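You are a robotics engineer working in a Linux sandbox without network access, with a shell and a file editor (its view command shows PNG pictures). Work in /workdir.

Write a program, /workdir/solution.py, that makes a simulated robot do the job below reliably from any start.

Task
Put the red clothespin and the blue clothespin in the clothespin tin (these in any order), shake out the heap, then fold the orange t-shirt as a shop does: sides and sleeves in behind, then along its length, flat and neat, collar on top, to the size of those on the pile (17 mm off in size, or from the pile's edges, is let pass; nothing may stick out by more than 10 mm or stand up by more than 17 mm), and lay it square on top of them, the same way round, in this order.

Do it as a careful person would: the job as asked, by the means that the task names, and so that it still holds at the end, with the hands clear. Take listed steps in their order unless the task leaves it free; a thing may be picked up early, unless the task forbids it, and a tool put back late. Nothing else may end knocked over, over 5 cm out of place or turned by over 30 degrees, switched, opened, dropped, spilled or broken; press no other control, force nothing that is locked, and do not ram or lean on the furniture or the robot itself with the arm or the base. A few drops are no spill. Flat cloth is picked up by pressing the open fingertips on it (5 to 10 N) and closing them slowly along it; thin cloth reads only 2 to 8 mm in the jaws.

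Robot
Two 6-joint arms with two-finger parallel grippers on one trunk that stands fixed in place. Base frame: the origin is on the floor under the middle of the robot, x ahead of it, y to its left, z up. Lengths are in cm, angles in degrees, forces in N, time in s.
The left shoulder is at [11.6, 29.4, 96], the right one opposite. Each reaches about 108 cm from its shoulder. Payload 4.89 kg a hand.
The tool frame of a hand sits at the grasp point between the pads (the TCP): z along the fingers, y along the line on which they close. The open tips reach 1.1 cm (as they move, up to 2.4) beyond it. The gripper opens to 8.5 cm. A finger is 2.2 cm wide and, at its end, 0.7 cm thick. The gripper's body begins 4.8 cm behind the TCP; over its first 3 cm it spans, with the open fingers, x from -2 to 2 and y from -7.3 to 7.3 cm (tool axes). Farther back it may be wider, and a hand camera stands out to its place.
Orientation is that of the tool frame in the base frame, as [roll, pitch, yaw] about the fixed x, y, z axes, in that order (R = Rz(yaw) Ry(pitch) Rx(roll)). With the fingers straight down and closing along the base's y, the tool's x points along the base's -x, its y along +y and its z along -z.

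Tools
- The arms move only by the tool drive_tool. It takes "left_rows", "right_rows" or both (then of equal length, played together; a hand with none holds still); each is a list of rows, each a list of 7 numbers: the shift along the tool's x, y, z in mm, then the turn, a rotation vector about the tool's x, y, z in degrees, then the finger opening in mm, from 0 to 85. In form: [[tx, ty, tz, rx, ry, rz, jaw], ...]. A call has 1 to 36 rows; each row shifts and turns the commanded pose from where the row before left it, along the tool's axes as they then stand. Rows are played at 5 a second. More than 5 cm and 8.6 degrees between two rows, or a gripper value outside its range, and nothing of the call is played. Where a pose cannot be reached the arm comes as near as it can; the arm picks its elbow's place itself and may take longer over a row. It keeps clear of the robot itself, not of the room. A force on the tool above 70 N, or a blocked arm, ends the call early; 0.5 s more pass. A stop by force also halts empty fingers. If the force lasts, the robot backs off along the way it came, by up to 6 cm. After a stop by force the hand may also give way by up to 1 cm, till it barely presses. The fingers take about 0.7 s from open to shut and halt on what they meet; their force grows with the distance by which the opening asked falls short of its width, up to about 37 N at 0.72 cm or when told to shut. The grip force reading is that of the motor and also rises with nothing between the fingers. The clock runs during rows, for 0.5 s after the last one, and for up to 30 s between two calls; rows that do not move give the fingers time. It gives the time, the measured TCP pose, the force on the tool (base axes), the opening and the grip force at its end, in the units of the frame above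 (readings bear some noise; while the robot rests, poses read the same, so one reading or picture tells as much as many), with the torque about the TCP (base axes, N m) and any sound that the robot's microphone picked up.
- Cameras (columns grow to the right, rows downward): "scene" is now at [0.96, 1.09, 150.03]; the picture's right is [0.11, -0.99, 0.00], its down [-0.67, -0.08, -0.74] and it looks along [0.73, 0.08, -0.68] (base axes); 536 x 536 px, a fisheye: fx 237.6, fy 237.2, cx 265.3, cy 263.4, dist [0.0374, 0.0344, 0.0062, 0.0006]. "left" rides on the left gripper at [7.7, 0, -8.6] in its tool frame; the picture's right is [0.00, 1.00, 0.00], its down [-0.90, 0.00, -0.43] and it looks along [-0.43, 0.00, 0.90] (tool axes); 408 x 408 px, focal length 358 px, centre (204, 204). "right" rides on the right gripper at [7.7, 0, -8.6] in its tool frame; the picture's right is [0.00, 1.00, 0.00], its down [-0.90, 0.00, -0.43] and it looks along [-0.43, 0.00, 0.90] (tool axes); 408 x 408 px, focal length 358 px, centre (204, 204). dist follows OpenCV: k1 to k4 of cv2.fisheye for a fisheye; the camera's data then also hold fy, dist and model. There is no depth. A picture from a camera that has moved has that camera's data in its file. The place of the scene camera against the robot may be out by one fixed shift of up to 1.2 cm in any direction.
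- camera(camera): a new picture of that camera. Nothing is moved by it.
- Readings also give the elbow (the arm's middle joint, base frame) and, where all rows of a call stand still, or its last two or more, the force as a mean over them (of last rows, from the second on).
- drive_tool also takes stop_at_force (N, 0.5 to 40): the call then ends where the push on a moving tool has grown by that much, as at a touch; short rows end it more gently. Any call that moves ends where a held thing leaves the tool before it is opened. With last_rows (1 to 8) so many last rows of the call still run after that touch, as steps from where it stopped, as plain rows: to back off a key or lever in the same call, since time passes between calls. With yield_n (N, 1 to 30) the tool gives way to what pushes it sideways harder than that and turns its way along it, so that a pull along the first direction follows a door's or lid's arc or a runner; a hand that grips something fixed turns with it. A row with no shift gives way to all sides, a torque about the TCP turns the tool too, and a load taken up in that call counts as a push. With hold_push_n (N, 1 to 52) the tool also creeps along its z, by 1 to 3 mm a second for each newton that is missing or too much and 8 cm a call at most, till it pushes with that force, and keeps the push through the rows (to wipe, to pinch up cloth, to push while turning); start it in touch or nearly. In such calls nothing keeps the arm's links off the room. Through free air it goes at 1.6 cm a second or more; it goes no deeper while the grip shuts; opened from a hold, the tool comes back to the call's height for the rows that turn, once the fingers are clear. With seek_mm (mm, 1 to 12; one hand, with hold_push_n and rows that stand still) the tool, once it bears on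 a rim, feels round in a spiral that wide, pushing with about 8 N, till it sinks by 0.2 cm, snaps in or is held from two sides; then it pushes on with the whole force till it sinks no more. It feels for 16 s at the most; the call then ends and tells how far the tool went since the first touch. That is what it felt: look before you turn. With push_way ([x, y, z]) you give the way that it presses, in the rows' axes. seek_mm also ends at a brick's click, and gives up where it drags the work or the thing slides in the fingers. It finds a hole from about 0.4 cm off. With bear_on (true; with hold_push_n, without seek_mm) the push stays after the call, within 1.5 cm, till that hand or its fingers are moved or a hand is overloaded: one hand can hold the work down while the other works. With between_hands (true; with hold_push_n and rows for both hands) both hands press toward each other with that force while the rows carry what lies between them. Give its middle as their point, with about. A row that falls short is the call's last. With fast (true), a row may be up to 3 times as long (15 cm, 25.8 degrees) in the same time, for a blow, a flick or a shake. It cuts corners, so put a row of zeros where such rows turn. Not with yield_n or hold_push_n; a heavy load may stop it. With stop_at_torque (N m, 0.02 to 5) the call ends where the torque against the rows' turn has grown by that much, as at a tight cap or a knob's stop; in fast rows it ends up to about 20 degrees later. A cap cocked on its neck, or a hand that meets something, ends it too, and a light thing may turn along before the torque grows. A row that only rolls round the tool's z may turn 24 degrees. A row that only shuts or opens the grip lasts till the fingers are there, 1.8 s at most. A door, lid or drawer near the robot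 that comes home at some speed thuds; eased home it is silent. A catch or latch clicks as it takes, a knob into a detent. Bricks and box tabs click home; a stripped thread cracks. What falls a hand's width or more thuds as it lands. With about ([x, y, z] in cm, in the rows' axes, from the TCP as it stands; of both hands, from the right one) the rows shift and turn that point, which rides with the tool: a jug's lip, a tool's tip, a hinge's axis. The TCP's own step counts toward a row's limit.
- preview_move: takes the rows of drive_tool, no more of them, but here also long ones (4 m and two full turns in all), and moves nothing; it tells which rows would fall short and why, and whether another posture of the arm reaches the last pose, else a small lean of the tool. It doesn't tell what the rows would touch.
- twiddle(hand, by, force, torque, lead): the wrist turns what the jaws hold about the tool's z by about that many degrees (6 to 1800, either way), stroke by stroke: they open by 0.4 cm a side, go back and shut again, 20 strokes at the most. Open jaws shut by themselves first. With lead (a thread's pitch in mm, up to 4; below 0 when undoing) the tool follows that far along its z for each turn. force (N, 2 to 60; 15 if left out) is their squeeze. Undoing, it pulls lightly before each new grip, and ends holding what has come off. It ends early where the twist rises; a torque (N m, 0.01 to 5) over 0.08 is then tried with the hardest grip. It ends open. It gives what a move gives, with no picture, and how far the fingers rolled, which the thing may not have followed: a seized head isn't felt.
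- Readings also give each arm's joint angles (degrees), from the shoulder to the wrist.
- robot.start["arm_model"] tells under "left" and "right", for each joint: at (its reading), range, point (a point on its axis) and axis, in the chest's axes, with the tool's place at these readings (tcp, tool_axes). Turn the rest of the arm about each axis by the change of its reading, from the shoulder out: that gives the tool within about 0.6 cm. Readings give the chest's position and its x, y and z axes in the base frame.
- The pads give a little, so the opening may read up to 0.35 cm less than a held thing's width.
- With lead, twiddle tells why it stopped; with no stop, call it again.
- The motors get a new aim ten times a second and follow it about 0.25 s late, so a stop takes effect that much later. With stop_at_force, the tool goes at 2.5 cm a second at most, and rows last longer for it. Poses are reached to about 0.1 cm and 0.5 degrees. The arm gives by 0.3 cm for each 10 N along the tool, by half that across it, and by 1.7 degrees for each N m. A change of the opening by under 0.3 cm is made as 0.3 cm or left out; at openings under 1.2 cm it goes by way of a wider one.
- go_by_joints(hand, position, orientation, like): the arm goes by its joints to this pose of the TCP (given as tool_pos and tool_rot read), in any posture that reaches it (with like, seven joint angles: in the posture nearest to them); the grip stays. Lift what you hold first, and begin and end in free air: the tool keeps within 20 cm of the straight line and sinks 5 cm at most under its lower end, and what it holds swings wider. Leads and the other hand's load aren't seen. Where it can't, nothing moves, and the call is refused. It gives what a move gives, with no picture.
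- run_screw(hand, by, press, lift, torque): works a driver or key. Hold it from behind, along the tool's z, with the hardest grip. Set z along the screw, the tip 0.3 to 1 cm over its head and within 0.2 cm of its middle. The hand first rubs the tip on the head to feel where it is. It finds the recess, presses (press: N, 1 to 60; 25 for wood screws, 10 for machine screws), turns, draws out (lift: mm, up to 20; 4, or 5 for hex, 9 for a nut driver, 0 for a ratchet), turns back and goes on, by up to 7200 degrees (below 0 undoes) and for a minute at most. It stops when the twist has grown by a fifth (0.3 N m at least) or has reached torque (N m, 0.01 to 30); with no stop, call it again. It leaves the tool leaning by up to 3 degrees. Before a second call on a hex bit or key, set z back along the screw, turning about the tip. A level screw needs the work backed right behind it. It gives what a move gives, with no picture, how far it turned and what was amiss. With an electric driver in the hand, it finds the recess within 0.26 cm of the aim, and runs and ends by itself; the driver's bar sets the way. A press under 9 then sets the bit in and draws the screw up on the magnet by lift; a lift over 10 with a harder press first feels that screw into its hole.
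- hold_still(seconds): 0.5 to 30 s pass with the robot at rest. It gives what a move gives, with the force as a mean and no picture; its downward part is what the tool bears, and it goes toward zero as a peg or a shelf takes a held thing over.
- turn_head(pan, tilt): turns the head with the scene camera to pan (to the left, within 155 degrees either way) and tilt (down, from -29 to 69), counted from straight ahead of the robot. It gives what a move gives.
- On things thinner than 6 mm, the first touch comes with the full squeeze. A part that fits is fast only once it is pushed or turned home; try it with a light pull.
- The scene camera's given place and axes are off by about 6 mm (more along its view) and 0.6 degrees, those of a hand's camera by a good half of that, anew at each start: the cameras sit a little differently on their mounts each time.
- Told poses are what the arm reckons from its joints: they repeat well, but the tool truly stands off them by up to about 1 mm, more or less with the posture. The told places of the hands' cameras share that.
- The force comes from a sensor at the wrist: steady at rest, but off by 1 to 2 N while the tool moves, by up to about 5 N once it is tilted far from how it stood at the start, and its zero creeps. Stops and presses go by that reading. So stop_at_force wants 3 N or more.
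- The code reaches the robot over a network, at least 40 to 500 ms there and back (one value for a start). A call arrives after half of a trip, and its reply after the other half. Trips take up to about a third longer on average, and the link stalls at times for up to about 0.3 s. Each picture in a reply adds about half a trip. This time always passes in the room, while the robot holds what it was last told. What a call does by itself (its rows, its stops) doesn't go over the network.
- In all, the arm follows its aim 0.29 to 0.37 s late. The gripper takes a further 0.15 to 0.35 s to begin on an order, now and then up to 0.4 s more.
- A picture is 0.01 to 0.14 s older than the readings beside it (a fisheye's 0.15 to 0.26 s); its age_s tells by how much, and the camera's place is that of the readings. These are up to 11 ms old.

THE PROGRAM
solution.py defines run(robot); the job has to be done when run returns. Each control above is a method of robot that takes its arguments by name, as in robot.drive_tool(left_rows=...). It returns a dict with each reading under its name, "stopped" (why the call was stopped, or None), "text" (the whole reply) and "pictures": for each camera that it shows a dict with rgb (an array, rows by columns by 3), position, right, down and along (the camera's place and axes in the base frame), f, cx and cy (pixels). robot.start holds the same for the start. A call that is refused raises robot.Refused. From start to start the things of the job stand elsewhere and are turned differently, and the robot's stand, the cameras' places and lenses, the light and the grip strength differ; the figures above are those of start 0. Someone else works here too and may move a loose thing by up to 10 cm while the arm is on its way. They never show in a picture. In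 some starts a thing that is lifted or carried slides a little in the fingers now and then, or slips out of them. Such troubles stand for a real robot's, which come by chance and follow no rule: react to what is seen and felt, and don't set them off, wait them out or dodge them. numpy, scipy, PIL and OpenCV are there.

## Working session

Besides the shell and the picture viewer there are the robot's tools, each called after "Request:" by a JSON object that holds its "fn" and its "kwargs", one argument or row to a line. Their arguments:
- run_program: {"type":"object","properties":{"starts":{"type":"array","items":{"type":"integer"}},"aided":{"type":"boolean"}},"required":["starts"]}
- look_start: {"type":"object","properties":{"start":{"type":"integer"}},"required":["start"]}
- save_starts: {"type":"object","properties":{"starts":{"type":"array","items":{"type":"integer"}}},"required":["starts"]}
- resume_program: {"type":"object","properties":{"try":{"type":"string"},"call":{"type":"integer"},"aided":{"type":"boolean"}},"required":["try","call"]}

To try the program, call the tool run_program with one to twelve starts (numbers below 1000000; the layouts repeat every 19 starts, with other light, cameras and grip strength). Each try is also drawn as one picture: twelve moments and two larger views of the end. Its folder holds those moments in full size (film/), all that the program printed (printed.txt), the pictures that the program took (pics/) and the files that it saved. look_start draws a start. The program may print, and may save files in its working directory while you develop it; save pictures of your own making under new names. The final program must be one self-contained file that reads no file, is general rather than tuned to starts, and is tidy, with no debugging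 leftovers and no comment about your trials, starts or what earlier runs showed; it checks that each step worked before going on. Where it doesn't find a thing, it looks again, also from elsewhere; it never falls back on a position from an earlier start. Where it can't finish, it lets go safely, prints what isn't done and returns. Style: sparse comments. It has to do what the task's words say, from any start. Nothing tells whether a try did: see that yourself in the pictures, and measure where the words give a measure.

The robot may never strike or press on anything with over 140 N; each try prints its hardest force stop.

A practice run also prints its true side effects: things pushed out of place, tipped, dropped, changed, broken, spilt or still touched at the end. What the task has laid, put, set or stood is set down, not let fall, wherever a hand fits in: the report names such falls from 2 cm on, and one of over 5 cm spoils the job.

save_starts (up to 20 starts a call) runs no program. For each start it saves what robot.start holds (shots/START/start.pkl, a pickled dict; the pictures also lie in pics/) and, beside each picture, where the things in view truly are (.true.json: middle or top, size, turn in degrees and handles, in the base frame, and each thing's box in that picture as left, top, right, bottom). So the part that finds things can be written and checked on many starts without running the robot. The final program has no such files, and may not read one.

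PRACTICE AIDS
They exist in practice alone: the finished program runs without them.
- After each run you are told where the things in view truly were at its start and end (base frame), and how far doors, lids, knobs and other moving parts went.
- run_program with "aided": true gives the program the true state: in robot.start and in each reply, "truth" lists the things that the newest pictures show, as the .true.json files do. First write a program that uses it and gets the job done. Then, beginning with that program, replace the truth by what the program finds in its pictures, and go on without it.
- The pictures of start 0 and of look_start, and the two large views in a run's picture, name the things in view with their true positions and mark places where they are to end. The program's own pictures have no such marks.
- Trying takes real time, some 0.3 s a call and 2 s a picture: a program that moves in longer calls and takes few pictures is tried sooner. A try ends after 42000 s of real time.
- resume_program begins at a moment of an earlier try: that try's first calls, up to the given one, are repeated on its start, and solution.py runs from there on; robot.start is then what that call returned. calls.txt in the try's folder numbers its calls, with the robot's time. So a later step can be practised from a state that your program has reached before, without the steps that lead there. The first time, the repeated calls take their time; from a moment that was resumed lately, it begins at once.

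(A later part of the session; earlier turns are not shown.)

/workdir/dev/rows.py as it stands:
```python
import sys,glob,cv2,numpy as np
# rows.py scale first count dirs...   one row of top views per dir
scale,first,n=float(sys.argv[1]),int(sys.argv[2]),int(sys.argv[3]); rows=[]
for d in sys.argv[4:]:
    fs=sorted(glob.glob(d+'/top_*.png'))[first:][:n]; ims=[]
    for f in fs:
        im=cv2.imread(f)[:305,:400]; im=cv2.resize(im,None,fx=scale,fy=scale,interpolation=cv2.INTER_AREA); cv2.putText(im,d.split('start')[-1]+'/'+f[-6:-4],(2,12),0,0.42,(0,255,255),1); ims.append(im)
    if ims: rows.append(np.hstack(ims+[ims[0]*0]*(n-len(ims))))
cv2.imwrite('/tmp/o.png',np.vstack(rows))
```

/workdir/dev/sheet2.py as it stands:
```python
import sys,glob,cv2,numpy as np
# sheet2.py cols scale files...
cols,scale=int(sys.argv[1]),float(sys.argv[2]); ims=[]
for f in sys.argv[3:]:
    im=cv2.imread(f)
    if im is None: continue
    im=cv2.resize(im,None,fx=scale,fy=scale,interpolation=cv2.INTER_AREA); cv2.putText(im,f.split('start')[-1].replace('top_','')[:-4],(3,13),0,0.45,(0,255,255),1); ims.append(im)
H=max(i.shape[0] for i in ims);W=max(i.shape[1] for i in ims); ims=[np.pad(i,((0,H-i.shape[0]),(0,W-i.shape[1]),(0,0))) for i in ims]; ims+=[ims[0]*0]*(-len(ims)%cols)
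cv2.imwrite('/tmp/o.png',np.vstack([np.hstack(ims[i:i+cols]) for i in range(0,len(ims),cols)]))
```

Request:
{"fn": "run_program", "kwargs": {
  "starts": [7,8,9,10,11,12,13,14,15,16,17,18],
  "aided": true
}}

```text
start 7: the program ran to its end; ended at 485 s after 209 calls; force stops 0; side effects: none; picture: runs/009_start7/film.png
truly, at the start (base frame, cm): red clothespin middle [66.1, 38.4, 74.7], turned -79.0 degrees; clothespin tin inside top [84.1, 44.1, 74.4], turned -65.0 degrees; blue clothespin middle [73.8, 40.4, 74.7], turned -89.0 degrees; orange t-shirt middle [85.5, 0.4, 76.8], its own corners (two of the hem, then the upper outer ends) [[86.0, -6.1, 74.2], [93.1, -0.4, 74.2], [94.6, 3.4, 74.1], [79.4, -6.6, 74.1]], the middle of its top edge [83.9, 10.5, 74.2], 20% lying open; clothespin tin middle [84.1, 44.1, 76.5], turned -65.0 degrees
truly, at the end (base frame, cm): red clothespin middle [83.0, 44.1, 75.1], turned -90.0 degrees; blue clothespin middle [85.7, 44.1, 75.1], turned -92.0 degrees; orange t-shirt middle [78.3, 11.3, 74.4], its own corners (two of the hem, then the upper outer ends) [[87.8, -10.3, 74.6], [65.2, -9.7, 74.2], [56.3, 21.9, 70.4], [96.0, 22.2, 76.8]], the middle of its top edge [78.9, 30.6, 74.2], 89% lying open; clothespin tin middle [84.1, 44.1, 76.5], turned -65.0 degrees

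start 8: the program ran to its end; ended at 455 s after 231 calls; force stops 0; side effects: none; picture: runs/009_start8/film.png
truly, at the start (base frame, cm): red clothespin middle [66.3, 40.5, 74.7], turned -99.0 degrees; clothespin tin inside top [90.9, 43.0, 74.4], turned -94.0 degrees; blue clothespin middle [72.8, 39.0, 74.7], turned -84.0 degrees; orange t-shirt middle [85.7, 2.5, 76.8], its own corners (two of the hem, then the upper outer ends) [[85.9, 9.1, 74.2], [78.1, 4.2, 74.2], [76.2, 0.6, 74.1], [92.6, 8.8, 74.1]], the middle of its top edge [86.0, -7.6, 74.2], 21% lying open; clothespin tin middle [90.9, 43.0, 76.5], turned -94.0 degrees
truly, at the end (base frame, cm): blue clothespin middle [92.3, 43.1, 75.1], turned -92.0 degrees; orange t-shirt middle [82.0, -37.7, 80.5], its own corners (two of the hem, then the upper outer ends) [[90.4, -39.6, 79.2], [88.0, -40.8, 79.7], [85.2, -32.8, 80.5], [86.1, -41.7, 80.5]], the middle of its top edge [92.8, -40.4, 79.1], 26% lying open; folded blue t-shirt middle [83.4, -38.0, 77.9], turned -105.0 degrees; folded yellow t-shirt middle [83.2, -37.7, 75.8], turned -108.0 degrees; laundry board middle [83.2, -37.6, 74.4], turned -106.0 degrees

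start 9: the program ran to its end; ended at 488 s after 209 calls; force stops 0; side effects: none; picture: runs/009_start9/film.png
truly, at the start (base frame, cm): red clothespin middle [66.1, 42.3, 74.7], turned -66.0 degrees; blue clothespin middle [74.2, 38.4, 74.7], turned -92.0 degrees; orange t-shirt middle [84.6, 2.1, 76.8], its own corners (two of the hem, then the upper outer ends) [[78.7, 5.0, 74.2], [80.0, -4.1, 74.2], [82.4, -7.3, 74.1], [81.8, 10.9, 74.1]], the middle of its top edge [94.0, -1.9, 74.2], 20% lying open
truly, at the end (base frame, cm): red clothespin middle [87.0, 44.5, 75.1], turned -88.0 degrees; blue clothespin middle [89.9, 44.3, 75.1], turned -91.0 degrees; orange t-shirt middle [77.7, 9.0, 74.3], its own corners (two of the hem, then the upper outer ends) [[88.5, -11.0, 75.8], [68.3, -13.2, 74.2], [56.6, 17.6, 68.3], [95.8, 20.9, 76.0]], the middle of its top edge [76.1, 28.0, 74.2], 88% lying open; folded blue t-shirt middle [79.6, -41.9, 77.9], turned -103.0 degrees; folded yellow t-shirt middle [79.4, -41.8, 75.8], turned -105.0 degrees; laundry board middle [79.4, -41.6, 74.4], turned -104.0 degrees; clothespin tin middle [88.4, 44.3, 76.5], turned -113.0 degrees

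start 10: the program ran to its end; ended at 171 s after 107 calls; force stops 0; side effects: none; picture: runs/009_start10/film.png
truly, at the start (base frame, cm): red clothespin middle [68.2, 43.9, 74.7], turned -79.0 degrees; clothespin tin inside top [87.2, 45.6, 74.4], turned -113.0 degrees; blue clothespin middle [74.8, 38.3, 74.7], turned -85.0 degrees; orange t-shirt middle [85.3, 0.4, 76.8], its own corners (two of the hem, then the upper outer ends) [[85.1, -6.2, 74.2], [92.9, -1.3, 74.2], [94.8, 2.3, 74.1], [78.4, -5.8, 74.1]], the middle of its top edge [85.0, 10.6, 74.2], 20% lying open
truly, at the end (base frame, cm): red clothespin middle [85.8, 45.8, 75.1], turned -90.0 degrees; clothespin tin inside top [87.2, 45.6, 74.4], turned -113.0 degrees; blue clothespin middle [89.1, 45.8, 75.1], turned -91.0 degrees; orange t-shirt middle [85.3, 0.4, 76.8], its own corners (two of the hem, then the upper outer ends) [[85.1, -6.2, 74.2], [92.9, -1.3, 74.2], [94.8, 2.3, 74.1], [78.4, -5.8, 74.1]], the middle of its top edge [85.0, 10.6, 74.2], 20% lying open; folded blue t-shirt middle [78.5, -29.9, 77.9], turned -78.0 degrees; folded yellow t-shirt middle [78.5, -28.9, 75.8], turned -81.0 degrees; laundry board middle [78.2, -29.6, 74.4], turned -79.0 degrees; clothespin tin middle [87.2, 45.6, 76.5], turned -113.0 degrees

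start 11: the program ran to its end; ended at 188 s after 107 calls; force stops 0; side effects: none; picture: runs/009_start11/film.png
truly, at the start (base frame, cm): red clothespin middle [66.3, 43.8, 74.7], turned -116.0 degrees; blue clothespin middle [72.5, 40.6, 74.7], turned -86.0 degrees; orange t-shirt middle [86.3, 0.7, 76.8], its own corners (two of the hem, then the upper outer ends) [[91.5, -3.3, 74.2], [92.0, 5.9, 74.2], [90.2, 9.5, 74.1], [87.4, -8.5, 74.1]], the middle of its top edge [77.8, 6.3, 74.2], 21% lying open
truly, at the end (base frame, cm): red clothespin middle [88.4, 39.6, 75.1], turned -91.0 degrees; clothespin tin inside top [89.6, 39.4, 74.4], turned -85.0 degrees; blue clothespin middle [91.1, 39.7, 75.1], turned -93.0 degrees; orange t-shirt middle [86.3, 0.7, 76.8], its own corners (two of the hem, then the upper outer ends) [[91.5, -3.3, 74.2], [92.0, 5.9, 74.2], [90.2, 9.5, 74.1], [87.4, -8.5, 74.1]], the middle of its top edge [77.8, 6.3, 74.2], 21% lying open; folded blue t-shirt middle [76.7, -39.9, 77.9], turned -90.0 degrees; folded yellow t-shirt middle [76.6, -39.7, 75.8], turned -93.0 degrees; laundry board middle [76.4, -39.6, 74.4], turned -92.0 degrees

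start 12: the program ran to its end; ended at 586 s after 227 calls; force stops 0; side effects: none; picture: runs/009_start12/film.png
truly, at the start (base frame, cm): red clothespin middle [65.9, 43.9, 74.7], turned -77.0 degrees; clothespin tin inside top [88.5, 45.2, 74.4], turned -80.0 degrees; blue clothespin middle [74.5, 39.5, 74.7], turned -98.0 degrees; orange t-shirt middle [84.5, 1.9, 76.8], its own corners (two of the hem, then the upper outer ends) [[78.2, 3.8, 74.2], [81.0, -5.0, 74.2], [83.9, -7.7, 74.1], [80.3, 10.2, 74.1]], the middle of its top edge [94.4, -0.4, 74.2], 20% lying open; clothespin tin middle [88.5, 45.2, 76.5], turned -80.0 degrees
truly, at the end (base frame, cm): blue clothespin middle [90.2, 45.5, 75.1], turned -91.0 degrees; orange t-shirt middle [77.0, 10.5, 74.6], its own corners (two of the hem, then the upper outer ends) [[96.4, 13.2, 74.2], [91.0, -8.7, 76.1], [62.2, -4.7, 74.4], [81.4, 29.7, 74.1]], the middle of its top edge [60.6, 20.4, 74.2], 81% lying open; folded blue t-shirt middle [80.2, -37.5, 77.9], turned -109.0 degrees; folded yellow t-shirt middle [80.0, -37.0, 75.8], turned -111.0 degrees; laundry board middle [80.0, -37.1, 74.4], turned -110.0 degrees; clothespin tin middle [88.6, 45.2, 76.5], turned -80.0 degrees

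start 13: the program ran to its end; ended at 560 s after 242 calls; force stops 0; side effects: none; picture: runs/009_start13/film.png
truly, at the start (base frame, cm): red clothespin middle [65.7, 38.1, 74.7], turned -81.0 degrees; clothespin tin inside top [89.2, 44.1, 74.4], turned -88.0 degrees; blue clothespin middle [75.0, 39.6, 74.7], turned -82.0 degrees; orange t-shirt middle [84.4, 1.5, 76.8], its own corners (two of the hem, then the upper outer ends) [[77.9, 1.1, 74.2], [83.5, -6.1, 74.2], [87.3, -7.7, 74.1], [77.5, 7.8, 74.1]], the middle of its top edge [94.5, 2.8, 74.2], 21% lying open
truly, at the end (base frame, cm): red clothespin middle [88.1, 43.9, 75.1], turned -90.0 degrees; blue clothespin middle [90.9, 44.2, 75.1], turned -92.0 degrees; orange t-shirt middle [74.9, 11.4, 74.1], its own corners (two of the hem, then the upper outer ends) [[89.0, -10.7, 74.2], [61.3, -9.8, 74.8], [55.3, 18.0, 66.9], [98.3, 22.9, 74.1]], the middle of its top edge [73.5, 30.1, 74.3], 91% lying open; folded blue t-shirt middle [86.2, -36.6, 77.9], turned -79.0 degrees; folded yellow t-shirt middle [86.1, -35.6, 75.8], turned -82.0 degrees; laundry board middle [85.8, -36.3, 74.4], turned -81.0 degrees

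start 14: the program ran to its end; ended at 566 s after 246 calls; force stops 0; side effects: none; picture: runs/009_start14/film.png
truly, at the start (base frame, cm): red clothespin middle [67.7, 41.6, 74.7], turned -103.0 degrees; clothespin tin inside top [88.5, 42.5, 74.4], turned -114.0 degrees; blue clothespin middle [75.1, 40.6, 74.7], turned -104.0 degrees; orange t-shirt middle [84.4, 1.5, 76.8], its own corners (two of the hem, then the upper outer ends) [[77.9, 0.9, 74.2], [83.7, -6.2, 74.2], [87.5, -7.6, 74.1], [77.4, 7.6, 74.1]], the middle of its top edge [94.5, 3.1, 74.2], 20% lying open; clothespin tin middle [88.5, 42.5, 76.5], turned -114.0 degrees
truly, at the end (base frame, cm): red clothespin middle [87.3, 42.5, 75.1], turned -90.0 degrees; clothespin tin inside top [88.5, 42.5, 74.4], turned -114.0 degrees; blue clothespin middle [90.1, 42.8, 75.1], turned -93.0 degrees; orange t-shirt middle [75.0, 10.4, 74.2], its own corners (two of the hem, then the upper outer ends) [[87.2, -10.7, 74.2], [62.1, -9.2, 74.5], [56.3, 15.3, 66.9], [97.9, 21.7, 74.3]], the middle of its top edge [73.3, 28.5, 74.2], 85% lying open; folded blue t-shirt middle [78.7, -41.4, 77.9], turned -70.0 degrees; folded yellow t-shirt middle [78.5, -40.9, 75.8], turned -72.0 degrees; laundry board middle [78.4, -41.2, 74.4], turned -71.0 degrees; clothespin tin middle [88.5, 42.5, 76.5], turned -114.0 degrees

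start 15: the program ran to its end; ended at 513 s after 226 calls; force stops 0; side effects: none; picture: runs/009_start15/film.png
truly, at the start (base frame, cm): red clothespin middle [68.0, 42.1, 74.7], turned -103.0 degrees; clothespin tin inside top [90.9, 40.2, 74.4], turned -87.0 degrees; blue clothespin middle [74.9, 38.5, 74.7], turned -89.0 degrees; orange t-shirt middle [86.5, 1.9, 76.8], its own corners (two of the hem, then the upper outer ends) [[92.2, 5.2, 74.2], [83.9, 9.2, 74.2], [79.9, 8.9, 74.1], [95.5, -0.6, 74.1]], the middle of its top edge [78.0, -3.7, 74.2], 20% lying open; clothespin tin middle [90.9, 40.2, 76.5], turned -87.0 degrees
truly, at the end (base frame, cm): red clothespin middle [89.7, 40.6, 75.1], turned -93.0 degrees; clothespin tin inside top [90.9, 40.2, 74.4], turned -87.0 degrees; blue clothespin middle [92.5, 40.2, 75.1], turned -90.0 degrees; orange t-shirt middle [76.7, 12.1, 74.2], its own corners (two of the hem, then the upper outer ends) [[89.8, -10.9, 74.2], [60.5, -7.9, 74.6], [56.5, 23.7, 69.1], [95.7, 21.8, 76.4]], the middle of its top edge [77.8, 31.3, 74.2], 93% lying open; folded blue t-shirt middle [86.8, -34.8, 77.9], turned -81.0 degrees; folded yellow t-shirt middle [86.8, -33.9, 75.8], turned -84.0 degrees

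start 16: the program ran to its end; ended at 509 s after 190 calls; force stops 0; side effects: none; picture: runs/009_start16/film.png
truly, at the start (base frame, cm): red clothespin middle [65.3, 40.1, 74.7], turned -90.0 degrees; clothespin tin inside top [85.2, 43.5, 74.4], turned -58.0 degrees; blue clothespin middle [72.1, 39.4, 74.7], turned -77.0 degrees; orange t-shirt middle [84.8, 0.7, 76.8], its own corners (two of the hem, then the upper outer ends) [[80.8, -4.5, 74.2], [90.0, -5.0, 74.2], [93.6, -3.2, 74.1], [75.5, -0.5, 74.1]], the middle of its top edge [90.3, 9.2, 74.2], 20% lying open; clothespin tin middle [85.2, 43.5, 76.5], turned -58.0 degrees
truly, at the end (base frame, cm): red clothespin middle [84.0, 43.9, 75.1], turned -90.0 degrees; clothespin tin inside top [85.2, 43.5, 74.4], turned -58.0 degrees; blue clothespin middle [86.7, 43.8, 75.1], turned -92.0 degrees; orange t-shirt middle [88.4, 11.1, 74.3], its own corners (two of the hem, then the upper outer ends) [[70.3, -8.8, 74.3], [99.1, -12.8, 74.2], [108.9, 19.5, 77.0], [65.5, 24.0, 74.8]], the middle of its top edge [90.9, 30.6, 74.2], 96% lying open; folded blue t-shirt middle [77.2, -39.6, 77.9], turned -94.0 degrees; folded yellow t-shirt middle [77.0, -39.7, 75.8], turned -97.0 degrees; laundry board middle [76.9, -39.3, 74.4], turned -95.0 degrees; clothespin tin middle [85.2, 43.5, 76.5], turned -58.0 degrees
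truly, parts that move: brown carton back bottom flap turns from 90 (shut) to 0 (open) degrees: 0 at the start, 0 to 0 on the way, 0 at the end

start 17: the program ran to its end; ended at 411 s after 178 calls; force stops 0; side effects: none; picture: runs/009_start17/film.png
truly, at the start (base frame, cm): red clothespin middle [67.4, 37.8, 74.7], turned -101.0 degrees; clothespin tin inside top [90.3, 44.7, 74.4], turned -67.0 degrees; blue clothespin middle [73.7, 40.0, 74.7], turned -104.0 degrees; orange t-shirt middle [85.5, 2.5, 76.8], its own corners (two of the hem, then the upper outer ends) [[84.6, 9.0, 74.2], [77.8, 2.9, 74.2], [76.5, -0.9, 74.1], [91.3, 9.9, 74.1]], the middle of its top edge [87.5, -7.4, 74.2], 20% lying open
truly, at the end (base frame, cm): red clothespin middle [89.1, 45.0, 75.1], turned -90.0 degrees; blue clothespin middle [91.8, 44.6, 75.1], turned -93.0 degrees; orange t-shirt middle [82.2, 12.5, 74.6], its own corners (two of the hem, then the upper outer ends) [[85.2, -11.6, 76.0], [69.0, -7.7, 75.2], [64.5, 26.0, 74.1], [77.2, 22.5, 74.6]], the middle of its top edge [90.3, 31.5, 74.2], 65% lying open; folded blue t-shirt middle [76.3, -41.8, 77.9], turned -94.0 degrees; folded yellow t-shirt middle [76.1, -41.9, 75.8], turned -97.0 degrees; laundry board middle [76.0, -41.5, 74.4], turned -96.0 degrees

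start 18: the program ran to its end; ended at 132 s after 75 calls; force stops 0; side effects: blue clothespin was let fall 4 cm into its place; picture: runs/009_start18/film.png
truly, at the start (base frame, cm): red clothespin middle [65.7, 42.4, 74.7], turned -108.0 degrees; blue clothespin middle [72.4, 38.5, 74.7], turned -81.0 degrees; orange t-shirt middle [84.5, 2.0, 76.8], its own corners (two of the hem, then the upper outer ends) [[78.5, 4.5, 74.2], [80.4, -4.5, 74.2], [83.1, -7.5, 74.1], [81.1, 10.6, 74.1]], the middle of its top edge [94.2, -1.2, 74.2], 20% lying open
truly, at the end (base frame, cm): red clothespin middle [65.7, 42.4, 74.7], turned -108.0 degrees; blue clothespin middle [81.7, 43.2, 75.1], turned -76.0 degrees; orange t-shirt middle [84.5, 2.0, 76.8], its own corners (two of the hem, then the upper outer ends) [[78.5, 4.5, 74.2], [80.4, -4.5, 74.2], [83.1, -7.5, 74.1], [81.1, 10.6, 74.1]], the middle of its top edge [94.2, -1.2, 74.2], 20% lying open; folded blue t-shirt middle [79.0, -31.6, 77.9], turned -90.0 degrees; folded yellow t-shirt middle [78.8, -31.3, 75.8], turned -92.0 degrees; laundry board middle [78.7, -31.3, 74.4], turned -91.0 degrees; clothespin tin middle [83.9, 43.6, 76.5], turned -72.0 degrees
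```

```bash
cd /workdir/runs; for k in 7 8 9 10 11 12 13 14 15 16 17 18; do echo "== $k $(grep -o '^\[[0-9.|]*\]' 009_start$k/log.txt | tail -1)"; grep -h "Not done\|anew\|MISSED\|Traceback\|Error" 009_start$k/log.txt | cut -c1-130 | uniq -c; done; cd ../dev; python3 rows.py 0.42 0 14 /workdir/runs/009_start{7,8,9,12,13,14,15,16,17}
```

```text
== 7 [484.9|6826]
      1 Not done: folding the t-shirt onto the pile (the t-shirt did not come to lie open)
== 8 [454.8|5599]
      1 MISSED ['right']
== 9 [487.9|6906]
      1 Not done: folding the t-shirt onto the pile (the t-shirt did not come to lie open)
== 10 [171.2|401]
      1 Not done: putting the clothespins in the tin and folding the t-shirt onto the pile (the blue clothespin is not in the tin)
== 11 [187.9|448]
      1 Not done: putting the clothespins in the tin and folding the t-shirt onto the pile (the blue clothespin is not in the tin)
== 12 [585.5|7333]
      1 Taking hold anew: the cloth slipped from the fingers
      1 MISSED ['right']
      1 Taking hold anew: the cloth slipped from the fingers
      1 Not done: folding the t-shirt onto the pile (the t-shirt did not come to lie open)
== 13 [559.8|7205]
      1 Taking hold anew: the cloth slipped from the fingers
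      1 Beginning the t-shirt anew: the fold is out of reach
      1 Not done: folding the t-shirt onto the pile (the t-shirt did not come to lie open)
== 14 [566.0|7490]
      1 Beginning the t-shirt anew: the fold is out of reach
      1 Not done: folding the t-shirt onto the pile (the t-shirt did not come to lie open)
== 15 [512.5|6800]
      1 MISSED ['right']
      1 Not done: folding the t-shirt onto the pile (the t-shirt did not come to lie open)
== 16 [509.2|7088]
      1 MISSED ['right']
      1 Not done: folding the t-shirt onto the pile (the t-shirt did not come to lie open)
== 17 [410.6|5550]
      1 Beginning the t-shirt anew: the first side lies askew
      1 Not done: folding the t-shirt onto the pile (the first side lies askew)
== 18 [131.6|291]
      1 Not done: putting the clothespins in the tin and folding the t-shirt onto the pile (the blue clothespin is not in view)
```

View /tmp/o.png

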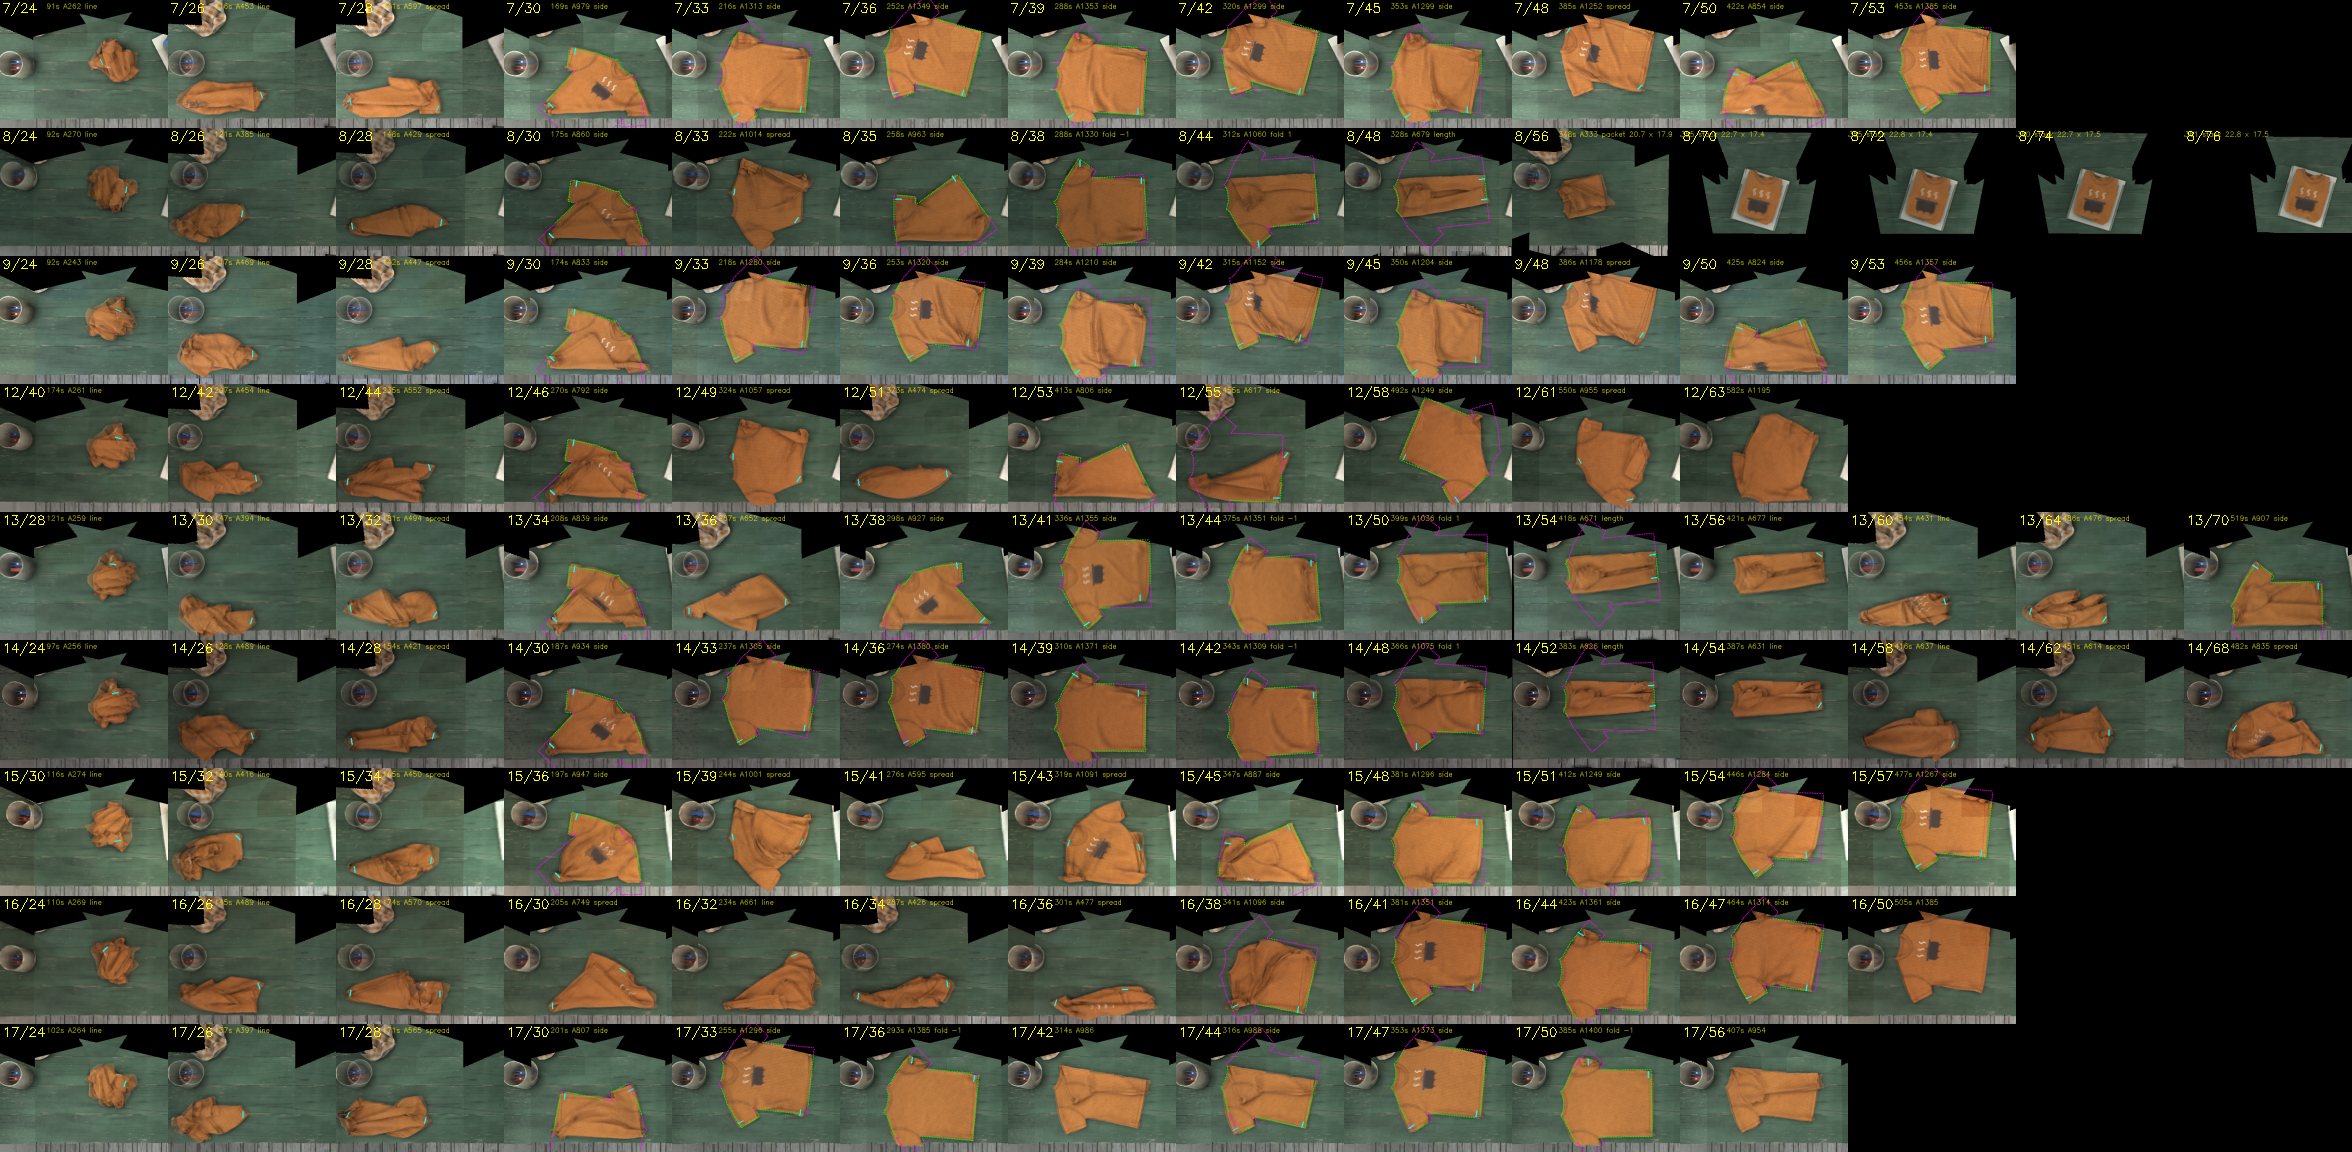

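```bash
cd /workdir/runs; for k in 7 8 9 13 14 15 16 17; do echo "== $k"; grep -h "SPAN\|SIGHT.* side\|ready?\|LAID\|CROSSED" 009_start$k/log.txt | sed -n '/side/,$p' | sed 's/\(\.[0-9]\)[0-9]\{3,\}/\1/g; s/SIGHT \([0-9]*\).*/\n#\1/; s/   ready? //; s/  */ /g' | tr '\n' ' ' | sed 's/ #/\n#/g'; echo; done
```

```text
== 7

#30 CROSSED 114 SPAN 32.6 LAID False 53.6 False 
#33 SPAN 33.2 LAID True 56.6 True 
#36 SPAN 34.4 LAID False 52.2 False [ 76.2 -10.3 86.2] neck 2.4 body 0.54 1.86 sleeve 0.5 False 
#39 SPAN 34.7 LAID True 59.4 True 
#42 SPAN 33.5 LAID False 52.2 False [ 77.5 -10. 88.9] neck 1.5 body 1.51 4.11 sleeve 0.7 False 
#45 SPAN 34.0 LAID True 58.2 True SPAN 49.7 
#50 SPAN 33.6 LAID True 52.2 True 
#53 SPAN 32.9 LAID False 52.2 False 
== 8

#30 CROSSED 116 SPAN 33.4 LAID False 52.2 False SPAN 36.2 
#35 SPAN 33.5 LAID False 52.2 False [ 76.9 -10.6 93.8] neck 1.2 body 0.84 2.45 sleeve 3.0 False 
== 9

#30 CROSSED 116 SPAN 28.5 LAID False 52.2 True 
#33 SPAN 34.7 LAID True 52.2 True 
#36 SPAN 30.2 LAID False 52.2 False [ 79.1 -12.9 93.2] neck 0.8 body 2.94 6.10 sleeve 0.3 False 
#39 SPAN 35.1 LAID True 58.6 True 
#42 SPAN 32.6 LAID False 52.2 False [ 78.6 -13.3 91.6] neck 0.8 body 3.03 6.36 sleeve -0.3 False 
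#45 SPAN 35.1 LAID True 58.0 True SPAN 47.1 
#50 SPAN 33.6 LAID True 52.2 True 
#53 SPAN 31.5 LAID False 52.2 False 
== 13

#34 CROSSED 111 SPAN 50.1 
#38 SPAN 31.2 LAID True 52.2 True 
#41 SPAN 31.8 LAID False 52.2 False [ 79.1 -12.6 94.2] neck 1.3 body 0.68 3.61 sleeve 1.3 False [ 80.3 -14.2 94.9] neck 10.6 body 6.90 17.67 sleeve -3.1 False SPAN 40.2 
#70 SPAN 34.8 LAID False 52.2 False [ 76.7 -11.4 96.2] neck 1.3 body 1.13 3.35 sleeve 4.1 False 
== 14

#30 CROSSED 112 SPAN 29.9 LAID False 52.2 True 
#33 SPAN 33.8 LAID True 52.2 True 
#36 SPAN 34.3 LAID False 52.2 False [ 78. -10.4 89.4] neck 0.9 body 0.73 3.27 sleeve 1.1 False 
#39 SPAN 32.4 LAID False 52.2 False [ 77.5 -12.3 93.2] neck 1.2 body 0.83 2.67 sleeve 0.7 False [ 79.3 -12.6 91.4] neck 11.6 body 7.55 18.66 sleeve -3.0 False SPAN 44.8 SPAN 48.1 
#74 SPAN 32.9 LAID False 52.2 False [ 74.3 -10.8 88.8] neck 4.4 body 0.49 1.41 sleeve 2.9 False 
== 15

#36 CROSSED 108 SPAN 38.0 LAID False 52.2 False SPAN 44.0 SPAN 34.9 SPAN 45.1 
#45 SPAN 33.2 LAID False 52.2 False [ 76.6 -11. 92.5] neck 1.0 body 1.37 5.23 sleeve 3.0 False 
#48 SPAN 32.4 LAID False 52.2 False [ 79.5 -11.8 102.4] neck 1.7 body 2.00 6.42 sleeve 3.2 False 
#51 SPAN 33.3 LAID False 52.2 True 
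#54 SPAN 32.0 LAID True 52.2 True 
#57 SPAN 33.4 LAID False 52.2 False 
== 16

#38 SPAN 32.1 LAID True 52.2 True 
#41 SPAN 33.5 LAID False 52.2 False [ 76.2 -10.4 86.6] neck 0.9 body 0.70 3.10 sleeve 1.0 False 
#44 SPAN 29.4 LAID False 52.2 True 
#47 SPAN 34.4 LAID True 52.2 True 
== 17

#30 CROSSED 175 SPAN 34.1 LAID True 52.2 True 
#33 SPAN 34.3 LAID False 52.2 False [75.5 -9.5 85. ] neck 1.1 body 0.36 1.22 sleeve 0.8 False 
#44 SPAN 34.4 LAID True 52.2 True 
#47 SPAN 33.8 LAID False 52.2 False [ 77.5 -11.5 90.6] neck 0.8 body 0.27 0.86 sleeve 1.5 False 
```

```bash
cd /workdir/runs; python3 ../dev/sheet2.py 5 1.0 009_start7/top_0{30,33,36,39,42}.png 009_start9/top_0{30,33,36,39,42}.png 009_start15/top_0{45,48,51,54,57}.png 009_start16/top_0{41,44,47}.png 009_start14/top_0{39,42}.png
```

```text
(no output)
```

View /tmp/o.png

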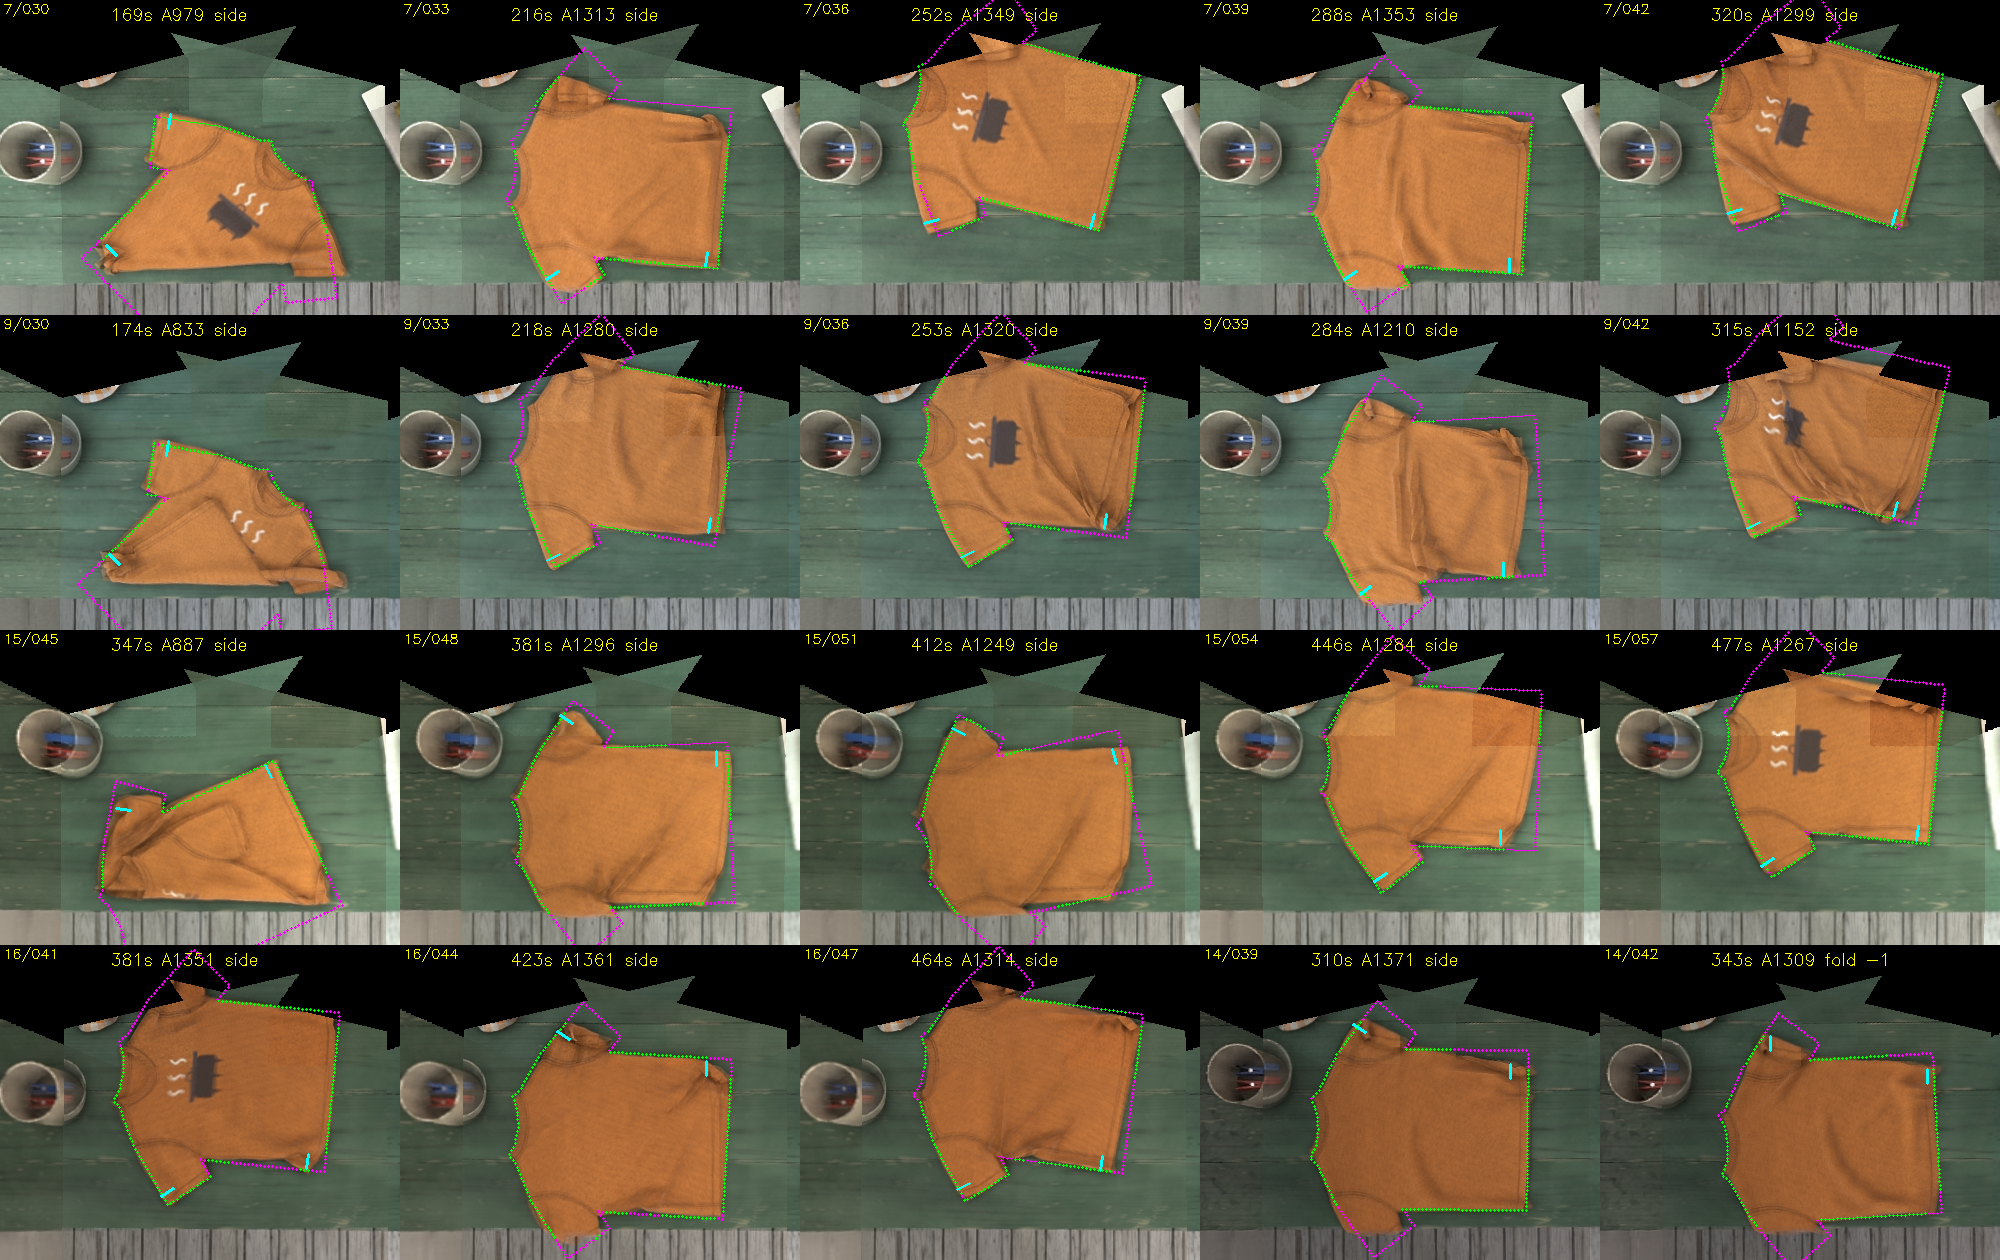

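```bash
cd /workdir/runs; for k in 8 13 14 17; do echo "== $k"; grep -h "corner [lr]\|DRAWN\|HEAD SAID\|FAR EDGE\|STRIP\|   hem \|PACKET\|TAKE\|MISSE\|STACK\|^PILE\|TRUTH" 009_start$k/log.txt | sed 's/\(\.[0-9]\)[0-9]\{3,\}/\1/g;s/  */ /g' | cut -c1-420; done; python3 ../dev/sheet2.py 4 1.25 009_start8/top_0{38,44,48,56}.png 009_start13/top_0{44,50,54}.png 009_start8/top_070.png 009_start14/top_0{42,48,52}.png 009_start8/top_072.png 009_start17/top_0{36,42,50,56}.png
```

```text
== 8
PILE [ 83.12 -37.47] -16.5 22.0 18.2 {'name': 'folded blue t-shirt', 'centre': [83.1, -37.5, 77.9], 'size': [18.9, 22.9, 2.1], 'yaw': -107.0, 'tilt': 0, 'foot_top_z': [76.9, 79.0]}
MISSED ['right']
 corner left [ 30.4 -25. ]
 corner right [ -0.1 -13.8]
DRAWN [0.7 1.2 2.9] [-0.6 -0.9 0.2]
HEAD SAID [ 85.4 -11.2 93.9]
FAR EDGE off [-0.4, 0.6] [ 85.9 -11.6 94.7]
 corner left [31.3 25.8]
 corner right [ 0.3 13.4]
STRIP [ 86.1 -12.1 96.3] 43.1 17.9 [array([0.064, 6.886]), array([-0.064, -6.69 ])]
 hem left 0.3 -4.7
 hem right 0.3 4.9
PACKET [ 84.5 11.6 101.6] [ 8.3 -8.4]
PILE [ 83.09 -37.5 ] -16.6 22.0 18.2 {'name': 'folded blue t-shirt', 'centre': [83.1, -37.5, 77.9], 'size': [18.9, 22.9, 2.1], 'yaw': -107.0, 'tilt': 0, 'foot_top_z': [76.9, 79.0]}
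PILE [ 82.3 -17.25] -14.6 22.0 18.2 {'name': 'folded blue t-shirt', 'centre': [82.3, -17.3, 77.9], 'size': [18.9, 22.9, 2.1], 'yaw': -105.0, 'tilt': 0, 'foot_top_z': [76.9, 79.0]}
TAKE 0 34 -6 52 4.7
MISSES laid 22.7 17.4 [-0.5 -0. ] -2.1 [[-0.5, -0.0], [-1.2, 0.8], [0.2, -0.9], [-0.5, -0.0]]
TRUTH {'name': 'orange t-shirt', 'centre': [80.9, -17.0, 80.7], 'corners': [[90.3, -27.4, 79.8], [94.1, -11.8, 80.1], [74.6, -6.9, 80.6], [69.1, -20.2, 80.6]], 'top_z': 83.2, 'own_corners': [[89.1, -19.0, 79.1], [86.9, -20.2, 79.8], [84.2, -12.2, 80.6], [85.0, -21.1, 80.7]], 'lies_open': 0.25, 'neck': [92.0, -19.6, 79.1]}
MISSES pushed 22.8 17.4 [-0.4 -0.1] -2.1 [[-0.5, -0.1], [-1.2, 0.8], [0.3, -0.9], [-0.4, -0.1]]
TRUTH {'name': 'orange t-shirt', 'centre': [80.9, -17.0, 80.7], 'corners': [[90.3, -27.4, 79.8], [94.1, -11.8, 80.1], [74.6, -6.9, 80.6], [69.1, -20.2, 80.5]], 'top_z': 83.2, 'own_corners': [[89.1, -19.0, 79.1], [86.9, -20.2, 79.8], [84.2, -12.2, 80.6], [85.0, -21.1, 80.7]], 'lies_open': 0.25, 'neck': [92.0, -19.6, 79.1]}
STACK [22.7 17.5] [[0.0, -0.0], [-0.9, 1.1], [0.3, -1.2], [-0.7, -0.1]] {'name': 'orange t-shirt', 'centre': [80.9, -17.0, 80.5], 'corners': [[90.3, -27.5, 79.7], [94.2, -12.0, 80.0], [74.6, -6.7, 80.5], [69.0, -20.4, 80.2]], 'top_z': 82.8, 'own_corners': [[89.3, -19.0, 79.2], [86.9, -20.2, 79.7], [84.2, -12.2, 80.5], [85.0, -21.1, 80.5]], 'lies_open': 0.26, 'neck': [91.7, -19.8, 79.1]}
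== 13
PILE [ 86.1 -36.41] 12.3 22.0 18.2 {'name': 'folded blue t-shirt', 'centre': [86.2, -36.6, 77.9], 'size': [18.9, 22.9, 2.1], 'yaw': -79.0, 'tilt': 0, 'foot_top_z': [76.9, 79.0]}
 corner left [ 32.6 -22.4]
 corner right [ 1. -12.4]
DRAWN [ 0.7 0.6 -0.5] [ 2.4 -0.2 0.9]
HEAD SAID [ 88.6 -12.5 95.1]
FAR EDGE off [-0.4, 3.0] [ 88.2 -13.3 90.4]
 corner left [32.2 25.7]
 corner right [-0.1 14.8]
STRIP [ 89.1 -13.9 95.7] 43.2 17.4 [array([0.022, 7.966]), array([-0.027, -7.101])]
 hem left 0.3 -5.8
 hem right 0.6 5.2
== 14
PILE [ 78.66 -41.29] 22.0 21.9 18.1 {'name': 'folded blue t-shirt', 'centre': [78.7, -41.4, 77.9], 'size': [18.9, 22.9, 2.1], 'yaw': -70.0, 'tilt': 0, 'foot_top_z': [76.9, 79.0]}
 corner left [ 32.8 -21.5]
 corner right [ -0.1 -13.1]
DRAWN [-3.2 0.3 -6.2] [ 1.8 1.2 -2.3]
HEAD SAID [ 87.4 -11. 90.9]
FAR EDGE off [-1.7, 1.2] [ 86.4 -11.8 86.7]
 corner left [31.6 25.9]
 corner right [ 1.1 14.2]
STRIP [ 88.4 -12.6 91.9] 43.3 16.7 [array([0.043, 6.699]), array([-0.05 , -6.378])]
 hem left 0.3 -5.0
 hem right 0.1 4.7
== 17
PILE [ 76.08 -41.79] -2.7 22.1 18.2 {'name': 'folded blue t-shirt', 'centre': [76.3, -41.8, 77.9], 'size': [18.9, 22.9, 2.1], 'yaw': -94.0, 'tilt': 0, 'foot_top_z': [76.9, 79.0]}
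 corner left [ 32.6 -21.5]
 corner right [ 0.5 -14.7]
DRAWN [1.2 0.7 1.2] [-0.4 0.7 -7.6]
HEAD SAID [ 81.3 -10.3 85. ]
FAR EDGE off [0.5, 4.1] [81.2 -9.9 77.3]
 corner left [ 30.9 -21.6]
 corner right [ 0.2 -14.9]
DRAWN [1.4 0.8 1.3] [ 0. 1.7 -8.6]
HEAD SAID [ 84.3 -11.7 90.6]
FAR EDGE off [0.6, 5.9] [ 84.2 -10.2 80.8]
```

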